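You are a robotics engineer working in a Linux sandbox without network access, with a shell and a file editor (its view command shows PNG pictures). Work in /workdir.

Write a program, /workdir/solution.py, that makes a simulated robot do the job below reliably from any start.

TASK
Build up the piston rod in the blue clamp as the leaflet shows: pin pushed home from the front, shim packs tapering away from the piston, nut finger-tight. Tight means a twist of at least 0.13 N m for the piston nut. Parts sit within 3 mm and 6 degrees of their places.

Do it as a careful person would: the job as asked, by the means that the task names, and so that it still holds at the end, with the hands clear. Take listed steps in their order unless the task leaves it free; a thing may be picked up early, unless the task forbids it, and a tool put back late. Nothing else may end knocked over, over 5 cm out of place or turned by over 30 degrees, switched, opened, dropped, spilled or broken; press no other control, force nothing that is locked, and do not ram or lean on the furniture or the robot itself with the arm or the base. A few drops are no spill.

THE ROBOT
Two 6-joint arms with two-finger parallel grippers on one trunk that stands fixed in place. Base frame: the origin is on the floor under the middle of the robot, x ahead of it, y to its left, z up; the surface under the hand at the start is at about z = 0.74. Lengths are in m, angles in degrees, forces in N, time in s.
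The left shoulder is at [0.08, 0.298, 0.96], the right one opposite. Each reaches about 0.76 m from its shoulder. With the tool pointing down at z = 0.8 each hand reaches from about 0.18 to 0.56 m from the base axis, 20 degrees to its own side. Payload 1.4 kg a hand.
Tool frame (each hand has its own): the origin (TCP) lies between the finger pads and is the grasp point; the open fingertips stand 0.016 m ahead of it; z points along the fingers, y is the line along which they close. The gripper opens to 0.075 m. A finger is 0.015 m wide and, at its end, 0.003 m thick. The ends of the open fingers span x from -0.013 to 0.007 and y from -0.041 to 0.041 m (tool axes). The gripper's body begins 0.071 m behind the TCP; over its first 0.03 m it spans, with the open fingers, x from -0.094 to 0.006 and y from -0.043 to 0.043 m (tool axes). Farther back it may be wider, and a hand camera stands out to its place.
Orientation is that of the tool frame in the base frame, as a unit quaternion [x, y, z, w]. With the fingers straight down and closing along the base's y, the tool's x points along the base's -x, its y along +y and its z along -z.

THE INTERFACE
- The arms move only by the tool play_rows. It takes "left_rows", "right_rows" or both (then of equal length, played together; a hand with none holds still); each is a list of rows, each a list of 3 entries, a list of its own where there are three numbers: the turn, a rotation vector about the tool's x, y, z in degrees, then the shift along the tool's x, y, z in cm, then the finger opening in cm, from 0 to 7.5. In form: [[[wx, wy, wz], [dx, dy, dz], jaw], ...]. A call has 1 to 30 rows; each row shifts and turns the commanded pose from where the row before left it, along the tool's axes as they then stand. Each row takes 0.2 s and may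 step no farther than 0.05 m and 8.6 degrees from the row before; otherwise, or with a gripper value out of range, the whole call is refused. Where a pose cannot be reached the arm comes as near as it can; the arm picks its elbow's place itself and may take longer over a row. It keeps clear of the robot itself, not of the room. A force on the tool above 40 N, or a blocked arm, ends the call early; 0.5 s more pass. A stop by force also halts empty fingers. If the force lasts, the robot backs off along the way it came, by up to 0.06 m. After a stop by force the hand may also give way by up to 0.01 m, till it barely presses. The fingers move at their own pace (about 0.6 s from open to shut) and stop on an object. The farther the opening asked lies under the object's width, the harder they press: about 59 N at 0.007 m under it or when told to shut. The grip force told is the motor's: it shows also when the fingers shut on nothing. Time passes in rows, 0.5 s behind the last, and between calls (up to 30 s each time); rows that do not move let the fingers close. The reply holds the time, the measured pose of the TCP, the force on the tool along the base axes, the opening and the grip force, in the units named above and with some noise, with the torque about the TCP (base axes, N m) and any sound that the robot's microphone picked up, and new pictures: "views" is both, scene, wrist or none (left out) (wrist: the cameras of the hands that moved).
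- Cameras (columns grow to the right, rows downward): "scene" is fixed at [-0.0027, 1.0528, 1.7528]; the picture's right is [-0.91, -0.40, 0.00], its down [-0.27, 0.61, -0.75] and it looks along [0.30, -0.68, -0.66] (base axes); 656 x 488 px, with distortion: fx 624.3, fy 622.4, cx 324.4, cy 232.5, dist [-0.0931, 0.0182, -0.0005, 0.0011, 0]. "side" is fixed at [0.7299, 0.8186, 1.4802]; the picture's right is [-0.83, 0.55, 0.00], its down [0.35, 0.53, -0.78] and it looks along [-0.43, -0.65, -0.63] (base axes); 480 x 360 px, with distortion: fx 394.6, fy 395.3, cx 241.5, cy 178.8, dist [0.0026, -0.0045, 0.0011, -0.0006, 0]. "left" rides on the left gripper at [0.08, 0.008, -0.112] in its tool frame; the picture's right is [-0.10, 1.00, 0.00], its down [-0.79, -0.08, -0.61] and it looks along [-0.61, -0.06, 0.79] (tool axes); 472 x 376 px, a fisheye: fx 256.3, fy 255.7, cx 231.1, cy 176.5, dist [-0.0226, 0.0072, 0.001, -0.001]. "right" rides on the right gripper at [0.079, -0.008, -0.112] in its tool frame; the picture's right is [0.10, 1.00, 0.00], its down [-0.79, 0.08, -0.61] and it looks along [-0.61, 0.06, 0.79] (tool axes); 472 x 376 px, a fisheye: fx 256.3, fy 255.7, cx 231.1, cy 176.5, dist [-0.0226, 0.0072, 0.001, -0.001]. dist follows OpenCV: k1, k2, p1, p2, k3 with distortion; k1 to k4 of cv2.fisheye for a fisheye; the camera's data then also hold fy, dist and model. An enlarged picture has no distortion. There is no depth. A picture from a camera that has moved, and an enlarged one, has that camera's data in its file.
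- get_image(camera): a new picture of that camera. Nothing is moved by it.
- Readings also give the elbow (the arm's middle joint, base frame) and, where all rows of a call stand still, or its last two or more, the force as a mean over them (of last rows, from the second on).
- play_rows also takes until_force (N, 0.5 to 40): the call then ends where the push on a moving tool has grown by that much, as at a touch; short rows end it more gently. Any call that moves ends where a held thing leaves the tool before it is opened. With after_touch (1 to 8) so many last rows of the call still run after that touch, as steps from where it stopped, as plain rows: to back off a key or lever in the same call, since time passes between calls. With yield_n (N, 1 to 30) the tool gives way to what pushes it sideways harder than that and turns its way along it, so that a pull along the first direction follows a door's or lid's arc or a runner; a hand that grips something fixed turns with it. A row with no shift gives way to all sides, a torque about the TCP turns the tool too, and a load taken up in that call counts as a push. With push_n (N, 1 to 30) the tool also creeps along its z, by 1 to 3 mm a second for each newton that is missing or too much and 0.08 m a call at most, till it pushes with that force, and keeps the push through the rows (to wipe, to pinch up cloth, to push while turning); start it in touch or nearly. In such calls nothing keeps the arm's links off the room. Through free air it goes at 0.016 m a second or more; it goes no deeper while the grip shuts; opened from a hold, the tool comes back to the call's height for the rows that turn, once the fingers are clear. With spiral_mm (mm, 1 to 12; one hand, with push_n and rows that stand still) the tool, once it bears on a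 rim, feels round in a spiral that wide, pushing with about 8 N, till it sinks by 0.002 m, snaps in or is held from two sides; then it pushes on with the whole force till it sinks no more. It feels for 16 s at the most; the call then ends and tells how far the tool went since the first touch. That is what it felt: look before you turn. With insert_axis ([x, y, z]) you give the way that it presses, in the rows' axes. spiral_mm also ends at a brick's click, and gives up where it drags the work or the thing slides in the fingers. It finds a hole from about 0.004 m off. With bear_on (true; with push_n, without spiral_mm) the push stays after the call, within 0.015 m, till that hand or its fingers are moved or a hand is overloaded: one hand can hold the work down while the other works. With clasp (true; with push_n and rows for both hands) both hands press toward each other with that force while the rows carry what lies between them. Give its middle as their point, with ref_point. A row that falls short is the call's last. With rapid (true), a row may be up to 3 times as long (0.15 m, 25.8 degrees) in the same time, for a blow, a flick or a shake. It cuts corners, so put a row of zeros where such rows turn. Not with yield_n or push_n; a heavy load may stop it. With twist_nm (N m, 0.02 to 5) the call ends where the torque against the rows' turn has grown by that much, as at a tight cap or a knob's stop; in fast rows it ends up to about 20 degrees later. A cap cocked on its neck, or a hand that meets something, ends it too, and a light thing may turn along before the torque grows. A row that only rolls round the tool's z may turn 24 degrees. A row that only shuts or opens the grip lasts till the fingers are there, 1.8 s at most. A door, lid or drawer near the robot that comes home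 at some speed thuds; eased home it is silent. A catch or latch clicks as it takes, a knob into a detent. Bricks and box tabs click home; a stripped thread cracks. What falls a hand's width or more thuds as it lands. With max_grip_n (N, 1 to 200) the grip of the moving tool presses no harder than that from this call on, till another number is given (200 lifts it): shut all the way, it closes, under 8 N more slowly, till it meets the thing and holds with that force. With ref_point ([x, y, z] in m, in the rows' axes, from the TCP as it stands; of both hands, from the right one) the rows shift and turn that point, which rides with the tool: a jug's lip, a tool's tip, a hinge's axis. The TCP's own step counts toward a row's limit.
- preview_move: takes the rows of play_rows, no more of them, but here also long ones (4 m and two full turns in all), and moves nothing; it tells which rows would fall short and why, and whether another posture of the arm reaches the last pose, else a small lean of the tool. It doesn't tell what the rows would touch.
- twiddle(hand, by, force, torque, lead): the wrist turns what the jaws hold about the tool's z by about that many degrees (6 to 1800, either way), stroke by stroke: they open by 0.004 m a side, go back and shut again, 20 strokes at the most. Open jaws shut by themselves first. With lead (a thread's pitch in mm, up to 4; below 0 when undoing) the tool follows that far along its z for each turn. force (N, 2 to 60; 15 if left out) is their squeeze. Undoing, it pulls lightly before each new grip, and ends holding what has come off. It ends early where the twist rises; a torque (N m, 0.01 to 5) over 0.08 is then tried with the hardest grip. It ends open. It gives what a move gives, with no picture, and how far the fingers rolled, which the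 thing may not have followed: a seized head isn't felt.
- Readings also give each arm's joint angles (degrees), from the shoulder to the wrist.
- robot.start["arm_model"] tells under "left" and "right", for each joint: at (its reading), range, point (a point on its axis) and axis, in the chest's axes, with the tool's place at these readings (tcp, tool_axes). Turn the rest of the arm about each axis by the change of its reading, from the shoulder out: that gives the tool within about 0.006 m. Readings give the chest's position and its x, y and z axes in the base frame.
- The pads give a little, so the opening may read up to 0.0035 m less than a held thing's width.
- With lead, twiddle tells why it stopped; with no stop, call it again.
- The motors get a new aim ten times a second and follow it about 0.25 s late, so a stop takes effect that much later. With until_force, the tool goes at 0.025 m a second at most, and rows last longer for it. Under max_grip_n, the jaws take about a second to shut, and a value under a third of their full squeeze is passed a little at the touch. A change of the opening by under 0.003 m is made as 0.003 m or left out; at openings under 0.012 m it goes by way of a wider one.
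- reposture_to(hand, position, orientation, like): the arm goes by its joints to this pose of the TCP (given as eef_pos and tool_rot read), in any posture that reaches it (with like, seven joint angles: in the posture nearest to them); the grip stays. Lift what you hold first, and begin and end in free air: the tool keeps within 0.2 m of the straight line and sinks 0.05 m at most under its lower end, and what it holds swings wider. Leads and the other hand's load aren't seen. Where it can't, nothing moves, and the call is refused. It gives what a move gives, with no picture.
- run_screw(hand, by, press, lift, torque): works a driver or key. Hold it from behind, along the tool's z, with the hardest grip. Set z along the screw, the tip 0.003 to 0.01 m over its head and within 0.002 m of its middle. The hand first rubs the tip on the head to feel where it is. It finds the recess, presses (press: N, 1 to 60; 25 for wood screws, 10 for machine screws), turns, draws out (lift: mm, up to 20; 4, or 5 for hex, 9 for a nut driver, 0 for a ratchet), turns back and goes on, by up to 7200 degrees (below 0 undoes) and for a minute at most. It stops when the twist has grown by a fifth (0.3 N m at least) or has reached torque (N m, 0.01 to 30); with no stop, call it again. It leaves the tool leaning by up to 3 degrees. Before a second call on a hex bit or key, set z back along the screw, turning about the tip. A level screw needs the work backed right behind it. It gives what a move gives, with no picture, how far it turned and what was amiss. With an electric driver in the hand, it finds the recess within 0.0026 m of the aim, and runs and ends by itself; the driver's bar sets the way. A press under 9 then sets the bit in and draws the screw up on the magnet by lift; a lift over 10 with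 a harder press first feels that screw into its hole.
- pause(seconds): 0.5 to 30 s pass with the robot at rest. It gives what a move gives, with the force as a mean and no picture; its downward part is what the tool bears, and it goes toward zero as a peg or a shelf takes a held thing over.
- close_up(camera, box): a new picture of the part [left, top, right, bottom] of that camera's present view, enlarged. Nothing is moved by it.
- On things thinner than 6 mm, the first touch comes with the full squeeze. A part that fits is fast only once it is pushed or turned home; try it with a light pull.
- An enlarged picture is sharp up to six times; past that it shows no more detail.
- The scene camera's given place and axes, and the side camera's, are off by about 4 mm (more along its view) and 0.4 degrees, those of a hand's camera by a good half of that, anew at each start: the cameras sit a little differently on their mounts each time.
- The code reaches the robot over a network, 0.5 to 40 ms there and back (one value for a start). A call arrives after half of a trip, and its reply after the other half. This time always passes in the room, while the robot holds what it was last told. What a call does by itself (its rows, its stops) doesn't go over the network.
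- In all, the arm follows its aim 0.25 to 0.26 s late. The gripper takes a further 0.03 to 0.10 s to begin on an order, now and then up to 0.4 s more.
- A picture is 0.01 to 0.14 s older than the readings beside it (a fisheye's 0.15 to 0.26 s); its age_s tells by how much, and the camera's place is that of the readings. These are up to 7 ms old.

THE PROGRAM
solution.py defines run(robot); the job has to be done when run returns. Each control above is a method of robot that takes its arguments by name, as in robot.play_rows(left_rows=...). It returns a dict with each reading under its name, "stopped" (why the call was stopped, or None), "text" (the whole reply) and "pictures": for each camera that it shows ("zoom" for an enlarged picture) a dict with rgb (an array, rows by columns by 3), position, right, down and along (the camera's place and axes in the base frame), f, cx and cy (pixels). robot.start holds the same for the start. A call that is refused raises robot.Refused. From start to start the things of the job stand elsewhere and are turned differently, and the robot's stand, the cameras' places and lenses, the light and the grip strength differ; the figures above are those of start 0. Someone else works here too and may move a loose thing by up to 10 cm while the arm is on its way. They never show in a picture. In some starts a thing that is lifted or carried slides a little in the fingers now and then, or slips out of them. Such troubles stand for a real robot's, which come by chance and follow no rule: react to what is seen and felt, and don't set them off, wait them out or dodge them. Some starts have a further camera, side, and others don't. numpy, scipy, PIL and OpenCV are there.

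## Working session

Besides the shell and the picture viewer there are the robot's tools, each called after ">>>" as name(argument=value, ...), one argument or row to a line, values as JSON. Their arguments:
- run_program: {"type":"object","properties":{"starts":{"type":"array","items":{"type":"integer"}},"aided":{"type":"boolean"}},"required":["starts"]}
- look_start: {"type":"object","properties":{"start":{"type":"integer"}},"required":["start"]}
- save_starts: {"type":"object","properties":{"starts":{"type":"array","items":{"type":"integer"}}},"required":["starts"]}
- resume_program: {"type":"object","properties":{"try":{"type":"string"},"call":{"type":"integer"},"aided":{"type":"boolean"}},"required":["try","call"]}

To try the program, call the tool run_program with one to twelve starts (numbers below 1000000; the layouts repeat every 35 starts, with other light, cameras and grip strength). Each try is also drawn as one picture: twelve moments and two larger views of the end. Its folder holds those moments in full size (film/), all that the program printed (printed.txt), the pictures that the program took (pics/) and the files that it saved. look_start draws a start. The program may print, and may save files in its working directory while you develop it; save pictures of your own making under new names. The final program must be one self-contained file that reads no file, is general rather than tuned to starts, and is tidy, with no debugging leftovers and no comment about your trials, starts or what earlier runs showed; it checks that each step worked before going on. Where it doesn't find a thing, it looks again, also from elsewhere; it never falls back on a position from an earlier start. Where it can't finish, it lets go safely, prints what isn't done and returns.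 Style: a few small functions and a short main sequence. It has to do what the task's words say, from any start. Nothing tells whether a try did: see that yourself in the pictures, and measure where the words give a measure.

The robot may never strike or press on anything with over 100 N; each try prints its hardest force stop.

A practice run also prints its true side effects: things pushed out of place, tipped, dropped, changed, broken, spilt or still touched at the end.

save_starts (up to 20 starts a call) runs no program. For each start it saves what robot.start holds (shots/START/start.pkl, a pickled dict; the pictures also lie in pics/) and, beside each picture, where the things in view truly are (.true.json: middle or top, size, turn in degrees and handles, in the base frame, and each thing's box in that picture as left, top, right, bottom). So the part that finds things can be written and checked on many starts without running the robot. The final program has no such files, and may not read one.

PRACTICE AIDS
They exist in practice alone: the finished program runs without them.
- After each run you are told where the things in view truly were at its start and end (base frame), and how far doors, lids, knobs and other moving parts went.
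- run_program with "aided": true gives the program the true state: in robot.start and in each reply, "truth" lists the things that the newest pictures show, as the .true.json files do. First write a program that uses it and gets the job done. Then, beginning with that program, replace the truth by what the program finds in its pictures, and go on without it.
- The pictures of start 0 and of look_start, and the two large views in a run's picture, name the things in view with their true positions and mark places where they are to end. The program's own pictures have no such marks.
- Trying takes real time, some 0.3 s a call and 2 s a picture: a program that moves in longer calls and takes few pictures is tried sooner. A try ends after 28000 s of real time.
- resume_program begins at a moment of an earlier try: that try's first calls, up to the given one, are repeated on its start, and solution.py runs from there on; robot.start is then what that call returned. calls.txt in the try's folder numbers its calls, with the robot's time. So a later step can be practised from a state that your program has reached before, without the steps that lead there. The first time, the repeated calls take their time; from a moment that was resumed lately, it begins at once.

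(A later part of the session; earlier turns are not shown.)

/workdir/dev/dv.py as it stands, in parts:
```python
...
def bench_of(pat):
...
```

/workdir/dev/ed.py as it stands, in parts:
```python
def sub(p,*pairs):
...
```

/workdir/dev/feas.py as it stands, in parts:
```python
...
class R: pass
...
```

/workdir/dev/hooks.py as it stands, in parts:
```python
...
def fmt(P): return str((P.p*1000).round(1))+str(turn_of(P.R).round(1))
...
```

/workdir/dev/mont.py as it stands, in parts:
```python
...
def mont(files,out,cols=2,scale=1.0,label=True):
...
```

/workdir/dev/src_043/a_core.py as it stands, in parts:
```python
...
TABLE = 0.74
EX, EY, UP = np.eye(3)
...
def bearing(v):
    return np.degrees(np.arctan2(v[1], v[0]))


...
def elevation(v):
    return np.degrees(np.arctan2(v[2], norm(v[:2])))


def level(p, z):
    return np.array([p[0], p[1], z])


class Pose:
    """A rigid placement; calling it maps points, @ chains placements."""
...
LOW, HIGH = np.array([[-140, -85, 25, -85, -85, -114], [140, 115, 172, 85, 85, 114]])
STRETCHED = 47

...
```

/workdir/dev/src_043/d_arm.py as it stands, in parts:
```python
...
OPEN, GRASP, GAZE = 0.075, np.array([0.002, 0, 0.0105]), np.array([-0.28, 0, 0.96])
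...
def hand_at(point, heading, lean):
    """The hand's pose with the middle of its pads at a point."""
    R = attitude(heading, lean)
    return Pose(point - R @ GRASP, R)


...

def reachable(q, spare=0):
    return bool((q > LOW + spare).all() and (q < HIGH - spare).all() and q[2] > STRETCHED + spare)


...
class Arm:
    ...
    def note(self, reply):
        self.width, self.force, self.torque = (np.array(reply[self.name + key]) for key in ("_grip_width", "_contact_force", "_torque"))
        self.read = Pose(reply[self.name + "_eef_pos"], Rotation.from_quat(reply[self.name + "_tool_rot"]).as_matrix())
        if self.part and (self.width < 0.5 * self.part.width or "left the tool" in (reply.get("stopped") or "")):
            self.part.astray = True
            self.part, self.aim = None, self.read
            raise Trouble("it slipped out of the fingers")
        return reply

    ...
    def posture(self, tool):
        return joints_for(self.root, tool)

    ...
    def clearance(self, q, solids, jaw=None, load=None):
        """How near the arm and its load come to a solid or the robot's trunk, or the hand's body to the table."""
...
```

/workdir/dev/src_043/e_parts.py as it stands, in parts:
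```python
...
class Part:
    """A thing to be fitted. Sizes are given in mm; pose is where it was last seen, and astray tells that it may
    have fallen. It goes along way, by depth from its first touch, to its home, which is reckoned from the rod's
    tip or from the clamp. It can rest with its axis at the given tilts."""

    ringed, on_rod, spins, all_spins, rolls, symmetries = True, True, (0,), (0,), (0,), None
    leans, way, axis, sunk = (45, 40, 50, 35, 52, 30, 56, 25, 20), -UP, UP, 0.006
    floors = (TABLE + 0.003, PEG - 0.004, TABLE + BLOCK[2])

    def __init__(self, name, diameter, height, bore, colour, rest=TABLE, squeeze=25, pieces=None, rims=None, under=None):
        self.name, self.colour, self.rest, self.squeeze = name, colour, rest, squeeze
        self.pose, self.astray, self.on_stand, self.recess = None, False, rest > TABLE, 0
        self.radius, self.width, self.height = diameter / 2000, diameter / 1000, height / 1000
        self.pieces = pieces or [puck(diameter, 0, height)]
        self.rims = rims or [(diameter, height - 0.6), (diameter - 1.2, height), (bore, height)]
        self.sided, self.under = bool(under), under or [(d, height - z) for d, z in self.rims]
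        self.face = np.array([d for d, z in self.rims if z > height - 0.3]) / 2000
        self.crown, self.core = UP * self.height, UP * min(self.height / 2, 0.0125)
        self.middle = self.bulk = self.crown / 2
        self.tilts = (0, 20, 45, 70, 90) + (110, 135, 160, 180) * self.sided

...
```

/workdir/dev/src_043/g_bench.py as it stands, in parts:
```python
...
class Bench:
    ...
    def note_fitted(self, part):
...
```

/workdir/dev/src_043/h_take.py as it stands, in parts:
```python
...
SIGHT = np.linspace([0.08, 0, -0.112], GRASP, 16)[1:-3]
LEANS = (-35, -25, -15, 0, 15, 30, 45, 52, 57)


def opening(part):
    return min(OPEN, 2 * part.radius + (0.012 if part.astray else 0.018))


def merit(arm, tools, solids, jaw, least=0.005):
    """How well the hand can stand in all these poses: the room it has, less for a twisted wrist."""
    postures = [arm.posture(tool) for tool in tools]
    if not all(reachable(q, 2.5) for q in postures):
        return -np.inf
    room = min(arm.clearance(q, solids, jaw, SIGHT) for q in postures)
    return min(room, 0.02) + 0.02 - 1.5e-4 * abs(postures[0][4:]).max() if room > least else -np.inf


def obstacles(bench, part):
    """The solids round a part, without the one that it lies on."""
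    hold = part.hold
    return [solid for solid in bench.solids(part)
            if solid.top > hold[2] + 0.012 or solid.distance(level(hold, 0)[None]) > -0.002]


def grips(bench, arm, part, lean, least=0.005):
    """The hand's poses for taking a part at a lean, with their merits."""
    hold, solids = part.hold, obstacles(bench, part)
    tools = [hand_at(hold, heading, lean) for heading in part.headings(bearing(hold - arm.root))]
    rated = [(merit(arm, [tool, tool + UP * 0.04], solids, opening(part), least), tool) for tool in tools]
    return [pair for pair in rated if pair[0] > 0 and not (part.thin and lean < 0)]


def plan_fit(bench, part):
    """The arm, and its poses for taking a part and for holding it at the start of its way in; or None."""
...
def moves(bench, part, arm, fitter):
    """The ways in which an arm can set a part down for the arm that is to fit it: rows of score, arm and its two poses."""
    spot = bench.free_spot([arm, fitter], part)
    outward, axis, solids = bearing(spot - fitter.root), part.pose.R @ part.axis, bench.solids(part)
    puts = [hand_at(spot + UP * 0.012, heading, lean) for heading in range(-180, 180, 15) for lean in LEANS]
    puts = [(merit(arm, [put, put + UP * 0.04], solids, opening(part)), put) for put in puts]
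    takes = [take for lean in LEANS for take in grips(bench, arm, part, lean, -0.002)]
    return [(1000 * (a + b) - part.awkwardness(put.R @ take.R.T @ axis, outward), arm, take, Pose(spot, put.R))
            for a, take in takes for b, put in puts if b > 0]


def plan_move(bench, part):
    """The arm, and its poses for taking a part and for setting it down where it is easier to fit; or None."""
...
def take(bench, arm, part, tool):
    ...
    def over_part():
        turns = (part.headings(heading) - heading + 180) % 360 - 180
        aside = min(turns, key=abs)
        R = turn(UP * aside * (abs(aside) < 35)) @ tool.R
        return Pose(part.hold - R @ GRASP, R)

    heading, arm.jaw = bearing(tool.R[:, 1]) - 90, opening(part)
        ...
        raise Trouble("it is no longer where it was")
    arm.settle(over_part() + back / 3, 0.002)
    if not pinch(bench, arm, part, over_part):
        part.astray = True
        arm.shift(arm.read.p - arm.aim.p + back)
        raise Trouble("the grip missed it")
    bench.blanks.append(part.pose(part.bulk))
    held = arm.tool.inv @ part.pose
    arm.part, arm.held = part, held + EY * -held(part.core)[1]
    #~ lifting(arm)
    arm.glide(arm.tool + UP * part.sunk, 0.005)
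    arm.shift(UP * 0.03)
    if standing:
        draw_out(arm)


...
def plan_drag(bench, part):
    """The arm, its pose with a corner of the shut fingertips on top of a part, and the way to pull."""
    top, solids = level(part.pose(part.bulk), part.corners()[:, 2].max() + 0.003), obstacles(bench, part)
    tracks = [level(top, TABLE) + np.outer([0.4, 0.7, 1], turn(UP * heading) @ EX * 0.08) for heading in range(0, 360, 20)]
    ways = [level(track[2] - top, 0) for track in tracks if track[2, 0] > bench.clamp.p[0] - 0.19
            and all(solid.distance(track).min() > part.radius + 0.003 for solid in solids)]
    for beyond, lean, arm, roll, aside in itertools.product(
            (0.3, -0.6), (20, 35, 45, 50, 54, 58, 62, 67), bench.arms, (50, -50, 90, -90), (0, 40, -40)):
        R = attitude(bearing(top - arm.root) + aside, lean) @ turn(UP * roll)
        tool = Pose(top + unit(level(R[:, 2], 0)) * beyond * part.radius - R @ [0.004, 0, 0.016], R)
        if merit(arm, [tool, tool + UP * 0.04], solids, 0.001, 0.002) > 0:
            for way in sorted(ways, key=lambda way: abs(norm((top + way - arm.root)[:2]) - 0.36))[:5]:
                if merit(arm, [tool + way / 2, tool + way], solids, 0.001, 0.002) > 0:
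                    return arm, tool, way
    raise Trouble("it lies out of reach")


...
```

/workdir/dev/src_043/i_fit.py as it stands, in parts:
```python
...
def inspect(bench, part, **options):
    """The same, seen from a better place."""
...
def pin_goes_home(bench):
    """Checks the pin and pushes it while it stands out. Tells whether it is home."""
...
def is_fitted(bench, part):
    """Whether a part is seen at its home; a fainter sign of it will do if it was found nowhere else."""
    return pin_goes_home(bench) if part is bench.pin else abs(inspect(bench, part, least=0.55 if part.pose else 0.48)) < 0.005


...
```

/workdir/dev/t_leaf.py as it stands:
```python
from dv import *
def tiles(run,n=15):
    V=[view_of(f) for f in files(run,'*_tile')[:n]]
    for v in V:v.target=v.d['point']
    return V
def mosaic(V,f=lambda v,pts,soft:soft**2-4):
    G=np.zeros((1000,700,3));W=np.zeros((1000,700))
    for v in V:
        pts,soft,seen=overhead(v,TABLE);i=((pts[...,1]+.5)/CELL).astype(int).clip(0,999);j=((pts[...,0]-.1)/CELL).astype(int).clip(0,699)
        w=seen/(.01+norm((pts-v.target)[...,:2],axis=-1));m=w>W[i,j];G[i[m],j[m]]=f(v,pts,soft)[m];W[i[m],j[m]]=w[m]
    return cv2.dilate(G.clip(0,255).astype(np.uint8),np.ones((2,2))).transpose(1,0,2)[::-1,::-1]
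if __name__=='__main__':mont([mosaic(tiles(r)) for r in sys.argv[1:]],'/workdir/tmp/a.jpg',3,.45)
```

```bash
cd /workdir/dev; cat > e3.py <<'E'
from ed import sub
sub('h_take.py',
('''        return Pose(part.hold - R @ GRASP, R)
''','''        return Pose(part.hold - R @ GRASP - level(R[:, 2], 0) * SKID * part.thin, R)
'''),
('LEANS = (-35, -25, -15, 0, 15, 30, 45, 52, 57)\n','LEANS = (-35, -25, -15, 0, 15, 30, 45, 49, 52, 57)\nSKID = 0.003  # how far leaning fingertips slide on as they are pressed on the table\n'),
(('def merit(','def obstacles('),'''def merit(arm, tools, solids, jaw, least=0.005, elbow=BENT):
    """How well the hand can stand in all these poses: the room it has, less for a twisted wrist or a stretched arm."""
    postures = [arm.posture(tool) for tool in tools]
    if not all(reachable(q, 2.5, elbow) for q in postures):
        return -np.inf
    room = min(arm.clearance(q, solids, jaw, SIGHT) for q in postures)
    strain = 1.5e-4 * abs(postures[0][4:]).max() + 6e-4 * max(BENT - postures[0][2], 0)
    return max(min(room, 0.02) + 0.02 - strain, 1e-4) if room > least else -np.inf


'''),
('def grips(bench, arm, part, lean, least=0.005):','def grips(bench, arm, part, lean, **limits):'),
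('solids, opening(part), least), tool)','solids, opening(part), **limits), tool)'),
('grips(bench, arm, part, lean, -0.002)','grips(bench, arm, part, lean, least=-0.002, elbow=STRETCHED)'),
('merit(arm, [tool, tool + UP * 0.04], solids, 0.001, 0.002) > 0','merit(arm, [tool, tool + UP * 0.02], solids, 0.001, 0.002, STRETCHED) > 0'),
('merit(arm, [tool + way / 2, tool + way], solids, 0.001, 0.002)','merit(arm, [tool + way / 2, tool + way], solids, 0.001, 0.002, STRETCHED)'),
('merit(arm, [tool, tool + UP * 0.02]','merit(arm, [tool, tool + UP * 0.04]'))
sub('a_core.py',('STRETCHED = 47','BENT, STRETCHED = 47, 31  # the elbow\'s least angle as a rule, and for what lies far off'))
sub('d_arm.py',('def reachable(q, spare=0):','def reachable(q, spare=0, elbow=BENT):'),('q[2] > STRETCHED + spare','q[2] > elbow + spare'))
sub('i_fit.py',
('''    """Whether a part is seen at its home; a fainter sign of it will do if it was found nowhere else."""
    return pin_goes_home(bench) if part is bench.pin else abs(inspect(bench, part, least=0.55 if part.pose else 0.48)) < 0.005''',
'''    """Whether a part is seen at its home. A fainter sign will do if it was put there and is found nowhere else."""
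    least = 0.48 if part.placed and not part.pose else 0.55
    return pin_goes_home(bench) if part is bench.pin else abs(inspect(bench, part, least=least)) < 0.005'''),
('''    part.astray = True
    seated''','''    part.astray = part.placed = True
    seated'''))
sub('h_take.py',('arm.part, arm.held = part, held + EY * -held(part.core)[1]','arm.part, arm.held, part.placed = part, held + EY * -held(part.core)[1], False'))
sub('e_parts.py',('self.pose, self.astray, self.on_stand, self.recess = None, False, rest > TABLE, 0','self.pose, self.astray, self.placed, self.on_stand, self.recess = None, False, False, rest > TABLE, 0'),
('''and astray tells that it may
    have fallen. It goes along way, by depth from its first touch, to its home, which is reckoned from the rod's
    tip or from the clamp. It can rest with its axis at the given tilts."""''','''astray tells that it may have
    fallen, and placed that it was let go on its way in. It goes along way, by depth from its first touch, to its
    home, which is reckoned from the rod's tip or from the clamp. It can rest with its axis at the given tilts."""'''))
E
python3 e3.py; rm e3.py; cat > t_far.py <<'E'
from dv import *
for pat,name in (('043_start84/state_seek190.pk','spring'),('043_start86/state_seek*.pk','spring collar'),('043_start107/state_seek*.pk',None)):
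    try:b=bench_of(pat)
    except IndexError:b=bench_of(pat.split('/')[0]+'/state_seek*.pk')
    for p in b.loose:p.placed=False
    if not name:continue
    p=[p for p in b.loose if p.name==name]
    if not p:print('gone');continue
    p=p[0];print(name,p.pose.p,plan_fit(b,p) and 'fit')
    m=plan_move(b,p)
    if m:print(' move',m[0].name,-elevation(m[1].R[:,0]),m[0].posture(m[1]).round(),m[0].clearance(m[0].posture(m[1]),[],.04))
    else:
        a,t,w=plan_drag(b,p);print(' drag',a.name,90+elevation(t.R[:,2]),a.posture(t).round(),t.p,w)
E
ls ../runs/043_start8[46]/*.pk; python3 t_far.py; python3 feas.py 2 14 16
```

```text
../runs/043_start84/state_seek1101.pk
../runs/043_start84/state_seek1208.pk
../runs/043_start84/state_seek1296.pk
../runs/043_start84/state_seek1381.pk
../runs/043_start84/state_seek187.pk
../runs/043_start84/state_seek455.pk
../runs/043_start84/state_seek545.pk
../runs/043_start84/state_seek621.pk
../runs/043_start84/state_seek710.pk
../runs/043_start84/state_seek836.pk
../runs/043_start84/state_seek988.pk
../runs/043_start86/state_seek302.pk
../runs/043_start86/state_seek512.pk
../runs/043_start86/state_seek569.pk
../runs/043_start86/state_seek644.pk
../runs/043_start86/state_seek769.pk
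gone
spring collar [0.7938 0.3566 0.741 ] None
 drag left 54.0 [  9.  85.  38.   3.  -4. -87.] [0.7722 0.3589 0.7626] [-0.08  0.    0.  ]
2 [0.518 0.133] l57 l38 l l [end cover r49>49]l l50 l l l l r56 l r56 l l l r56 l t 11
14 [0.512 0.043] l57 l38 l l l l l l [drag spring l45 roll -87 way [-75.  27.]]l l r r l l l l r l t 8
16 [0.515 0.088] l57 l38 r50 [bump rubber l52>49]l l l l l l [drag spring collar l58 roll -48 way [-80.   0.]][ l49>49]l r50 r50 r50 l r50 l r50 r50 t 18
```

```bash
cd /workdir/dev; cat > t_far.py <<'E'
from t_leaf import *
b=bench_of('043_start84/state_seek187.pk');p=[p for p in b.loose if p.name=='spring'][0];arm=b.arms[0]
print(p.pose.p,fmt(b.leaflet),b.clamp.p,arm.root,p.hold)
for lean in (45,49,52,57):
    for aside in (-20,-10,0,10,20):
        t=hand_at(p.hold,bearing(p.hold-arm.root)+aside,lean);q=arm.posture(t);q2=arm.posture(t+UP*.04)
        S=obstacles(b,p);c=[arm.clearance(q,[s],opening(p),SIGHT) for s in S];k=np.argmin(c)
        print(lean,aside,q[2].round(),q2[2].round(),'table %.1f'%(1e3*arm.clearance(q,[],opening(p),SIGHT)),'min %.1f'%(1e3*c[k]),S[k].pose.p.round(3),round(S[k].top,3))
mont([mosaic(tiles('043_start84'))],'/workdir/tmp/a.jpg',1,.7)
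E
python3 t_far.py
```

```text
[0.7503 0.2223 0.74  ] [721.7 -52.8 740. ][0.  0.  4.5] [0.5387 0.0342 0.74  ] [0.0689 0.3011 0.9599] [0.7503 0.2223 0.7525]
45 -20 14.0 14.0 table 28.1 min -12.0 [0.604 0.266 0.772] 0.783
45 -10 14.0 14.0 table 28.2 min -11.9 [0.604 0.266 0.772] 0.783
45 0 14.0 14.0 table 28.2 min -11.9 [0.604 0.266 0.772] 0.783
45 10 14.0 14.0 table 28.2 min -4.7 [0.604 0.266 0.772] 0.783
45 20 14.0 14.0 table 28.1 min 0.5 [ 0.831 -0.044  0.74 ] 1.05
49 -20 14.0 14.0 table 17.4 min -22.7 [0.604 0.266 0.772] 0.783
49 -10 33.0 31.0 table 17.4 min -22.7 [0.604 0.266 0.772] 0.783
49 0 36.0 34.0 table 17.4 min -22.7 [0.604 0.266 0.772] 0.783
49 10 33.0 31.0 table 17.4 min -8.1 [0.604 0.266 0.772] 0.783
49 20 14.0 14.0 table 17.4 min -4.5 [ 0.831 -0.044  0.74 ] 1.05
52 -20 36.0 35.0 table 9.3 min -30.9 [0.604 0.266 0.772] 0.783
52 -10 43.0 43.0 table 9.3 min -30.9 [0.604 0.266 0.772] 0.783
52 0 45.0 45.0 table 9.3 min -30.9 [0.604 0.266 0.772] 0.783
52 10 43.0 43.0 table 9.3 min -8.0 [0.604 0.266 0.772] 0.783
52 20 36.0 35.0 table 9.3 min 0.8 [ 0.831 -0.044  0.74 ] 1.05
57 -20 49.0 49.0 table -4.3 min -32.1 [0.604 0.266 0.772] 0.783
57 -10 54.0 55.0 table -4.3 min -33.3 [0.604 0.266 0.772] 0.783
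57 0 56.0 57.0 table -4.3 min -32.4 [0.604 0.266 0.772] 0.783
57 10 54.0 55.0 table -4.3 min -12.3 [0.601 0.317 0.772] 0.751
57 20 49.0 49.0 table -4.3 min -4.3 [0.539 0.034 0.74 ] 0.75
```

View /workdir/tmp/a.jpg

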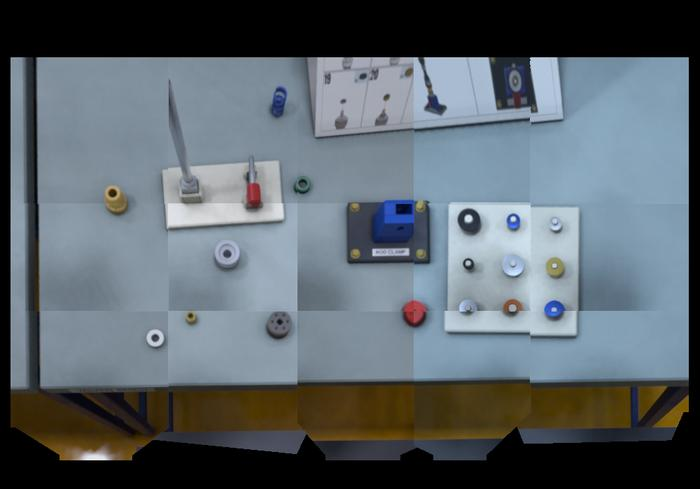

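```bash
cd /workdir/dev; cat > t_far.py <<'E'
from t_leaf import *
b=bench_of('043_start84/state_seek187.pk');p=[p for p in b.loose if p.name=='spring'][0];arm=b.arms[0]
for o in list(b.loose):
    if o is p:break
    b.note_fitted(o)
for h in (.0125,.02):
  p.core=UP*h
  for lean in (47,49,52,54):
    row=''
    for aside in (-10,0,5,10,15,20):
        t=hand_at(p.hold,bearing(p.hold-arm.root)+aside,lean);q=arm.posture(t);q2=arm.posture(t+UP*.04)
        S=obstacles(b,p);c=[arm.clearance(q,[s],opening(p),SIGHT) for s in S];k=np.argmin(c)
        row+=' | %d q%.0f %.1f@%.3f'%(aside,min(q[2],q2[2]),1e3*c[k],S[k].top)
    print(h,lean,row)
  m=plan_move(b,p);print(m and (m[0].name,-elevation(m[1].R[:,0]),m[0].posture(m[1]).round()))
E
python3 t_far.py
```

```text
0.0125 47  | -10 q14 -0.2@0.766 | 0 q21 -0.2@0.766 | 5 q18 7.3@0.766 | 10 q14 5.4@1.050 | 15 q14 1.0@1.050 | 20 q14 -2.1@1.050
0.0125 49  | -10 q31 -5.6@0.766 | 0 q34 -5.2@0.766 | 5 q34 7.2@0.766 | 10 q31 8.9@1.050 | 15 q26 2.2@1.050 | 20 q14 -4.5@1.050
0.0125 52  | -10 q43 -7.3@0.766 | 0 q45 -6.7@0.766 | 5 q44 1.3@0.751 | 10 q43 1.3@0.751 | 15 q40 1.3@0.751 | 20 q35 0.8@1.050
0.0125 54  | -10 q48 -8.4@0.766 | 0 q50 -6.8@0.766 | 5 q50 -4.2@0.751 | 10 q48 -4.2@0.751 | 15 q46 -2.9@0.751 | 20 q42 3.8@0.750
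('left', np.float64(52.0), array([-9., 78., 43.,  8.,  9., -7.]))
0.02 47  | -10 q14 7.3@0.766 | 0 q18 7.3@0.766 | 5 q14 8.0@0.766 | 10 q14 5.4@1.050 | 15 q14 1.1@1.050 | 20 q14 -2.0@1.050
0.02 49  | -10 q30 1.9@0.766 | 0 q34 1.9@0.766 | 5 q33 8.0@0.766 | 10 q30 8.9@1.050 | 15 q25 2.1@1.050 | 20 q14 -4.6@1.050
0.02 52  | -10 q42 -6.0@0.766 | 0 q45 -5.2@0.766 | 5 q44 6.7@0.766 | 10 q42 8.8@0.751 | 15 q39 7.5@1.050 | 20 q35 0.8@1.050
0.02 54  | -10 q48 -6.1@0.766 | 0 q50 -5.5@0.766 | 5 q49 3.3@0.751 | 10 q48 3.3@0.751 | 15 q45 3.3@0.751 | 20 q42 4.4@1.050
('left', np.float64(52.0), array([-9., 77., 43.,  9.,  9., -7.]))
```

```bash
cd /workdir; ls dev dev/src; wc -l dev/src/*.py
```

```text
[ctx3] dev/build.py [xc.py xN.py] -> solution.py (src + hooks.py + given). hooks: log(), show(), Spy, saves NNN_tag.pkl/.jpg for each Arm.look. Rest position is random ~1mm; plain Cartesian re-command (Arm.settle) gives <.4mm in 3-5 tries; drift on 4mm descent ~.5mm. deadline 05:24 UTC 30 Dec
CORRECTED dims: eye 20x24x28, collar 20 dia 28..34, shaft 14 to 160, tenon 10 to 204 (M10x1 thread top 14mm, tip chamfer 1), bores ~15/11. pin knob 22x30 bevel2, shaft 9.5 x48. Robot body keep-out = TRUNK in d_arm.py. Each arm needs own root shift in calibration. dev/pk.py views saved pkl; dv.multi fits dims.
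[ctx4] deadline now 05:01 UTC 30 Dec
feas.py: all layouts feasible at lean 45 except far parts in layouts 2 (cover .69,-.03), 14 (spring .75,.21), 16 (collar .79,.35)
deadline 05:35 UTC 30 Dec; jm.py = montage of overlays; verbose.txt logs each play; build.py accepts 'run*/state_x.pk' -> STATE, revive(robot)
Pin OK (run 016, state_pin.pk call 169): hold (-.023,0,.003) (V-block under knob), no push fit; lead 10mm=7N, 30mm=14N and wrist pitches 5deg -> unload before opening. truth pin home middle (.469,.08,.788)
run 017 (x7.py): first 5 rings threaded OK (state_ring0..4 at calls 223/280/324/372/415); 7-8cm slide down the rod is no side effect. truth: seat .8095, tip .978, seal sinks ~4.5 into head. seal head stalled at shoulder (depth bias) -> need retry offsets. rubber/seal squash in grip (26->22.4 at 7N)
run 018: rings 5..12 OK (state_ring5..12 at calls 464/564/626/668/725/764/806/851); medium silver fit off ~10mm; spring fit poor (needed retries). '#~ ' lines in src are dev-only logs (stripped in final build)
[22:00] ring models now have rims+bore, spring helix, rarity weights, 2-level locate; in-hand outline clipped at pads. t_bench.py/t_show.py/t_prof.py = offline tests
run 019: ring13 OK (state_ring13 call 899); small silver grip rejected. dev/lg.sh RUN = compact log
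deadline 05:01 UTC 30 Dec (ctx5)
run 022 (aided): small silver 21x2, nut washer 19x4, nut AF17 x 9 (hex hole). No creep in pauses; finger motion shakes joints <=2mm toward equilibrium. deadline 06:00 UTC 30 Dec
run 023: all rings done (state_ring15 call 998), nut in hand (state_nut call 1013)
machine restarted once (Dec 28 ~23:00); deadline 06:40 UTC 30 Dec
dev:
build.py
bund.py
cal1.pkl
cal1.py
cal2.py
clamps.json
dv.py
ed.py
feas.py
fitc.py
grip.py
hooks.py
jm.py
kin.py
lay.py
leaflets.json
lg.sh
lib0.py
mont.py
old
ortho.py
pk.py
src
src_029
src_034
src_036
src_038
src_040
src_041
src_042
src_043
st.py
t_52.py
t_55.py
t_55b.py
t_bench.py
t_board.py
t_cal.py
t_cand.py
t_cand2.py
t_crop.py
t_diff.py
t_dims.py
t_far.py
t_find.py
t_id.py
t_k.py
t_k2.py
t_keep.py
t_leaf.py
t_leaf2.py
t_mark.py
t_mos.py
t_nb.py
t_news.py
t_nut.py
t_pin2.py
t_pin3.py
t_plan.py
t_prof.py
t_r.py
t_rec.py
t_rims.py
t_rod.py
t_rod2.py
t_rodhigh.py
t_route.py
t_show.py
t_span.py
t_spring.py
t_tab.py
t_thin.py
t_thin2.py
t_tiles.py
t_tips.py
t_trunk.py
t_v.py
t_v2.py
t_x.py
tm.py
tr.sh
truth.py
x1.py
x10.py
x2.py
x3.py
x30.py
x4.py
x5.py
x6.py
x7.py
x8.py
x9.py
xb.py
xc.py
y0.py
y1.py
z1.py
z2.py
z3.py
z4.py
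z5.py

dev/src:
a_core.py
b_see.py
c_shapes.py
d_arm.py
e_parts.py
f_find.py
g_bench.py
h_take.py
i_fit.py
j_nut.py
k_main.py
  115 dev/src/a_core.py
  239 dev/src/b_see.py
   73 dev/src/c_shapes.py
  352 dev/src/d_arm.py
  245 dev/src/e_parts.py
  119 dev/src/f_find.py
  180 dev/src/g_bench.py
  277 dev/src/h_take.py
  143 dev/src/i_fit.py
   92 dev/src/j_nut.py
   24 dev/src/k_main.py
 1859 total
```

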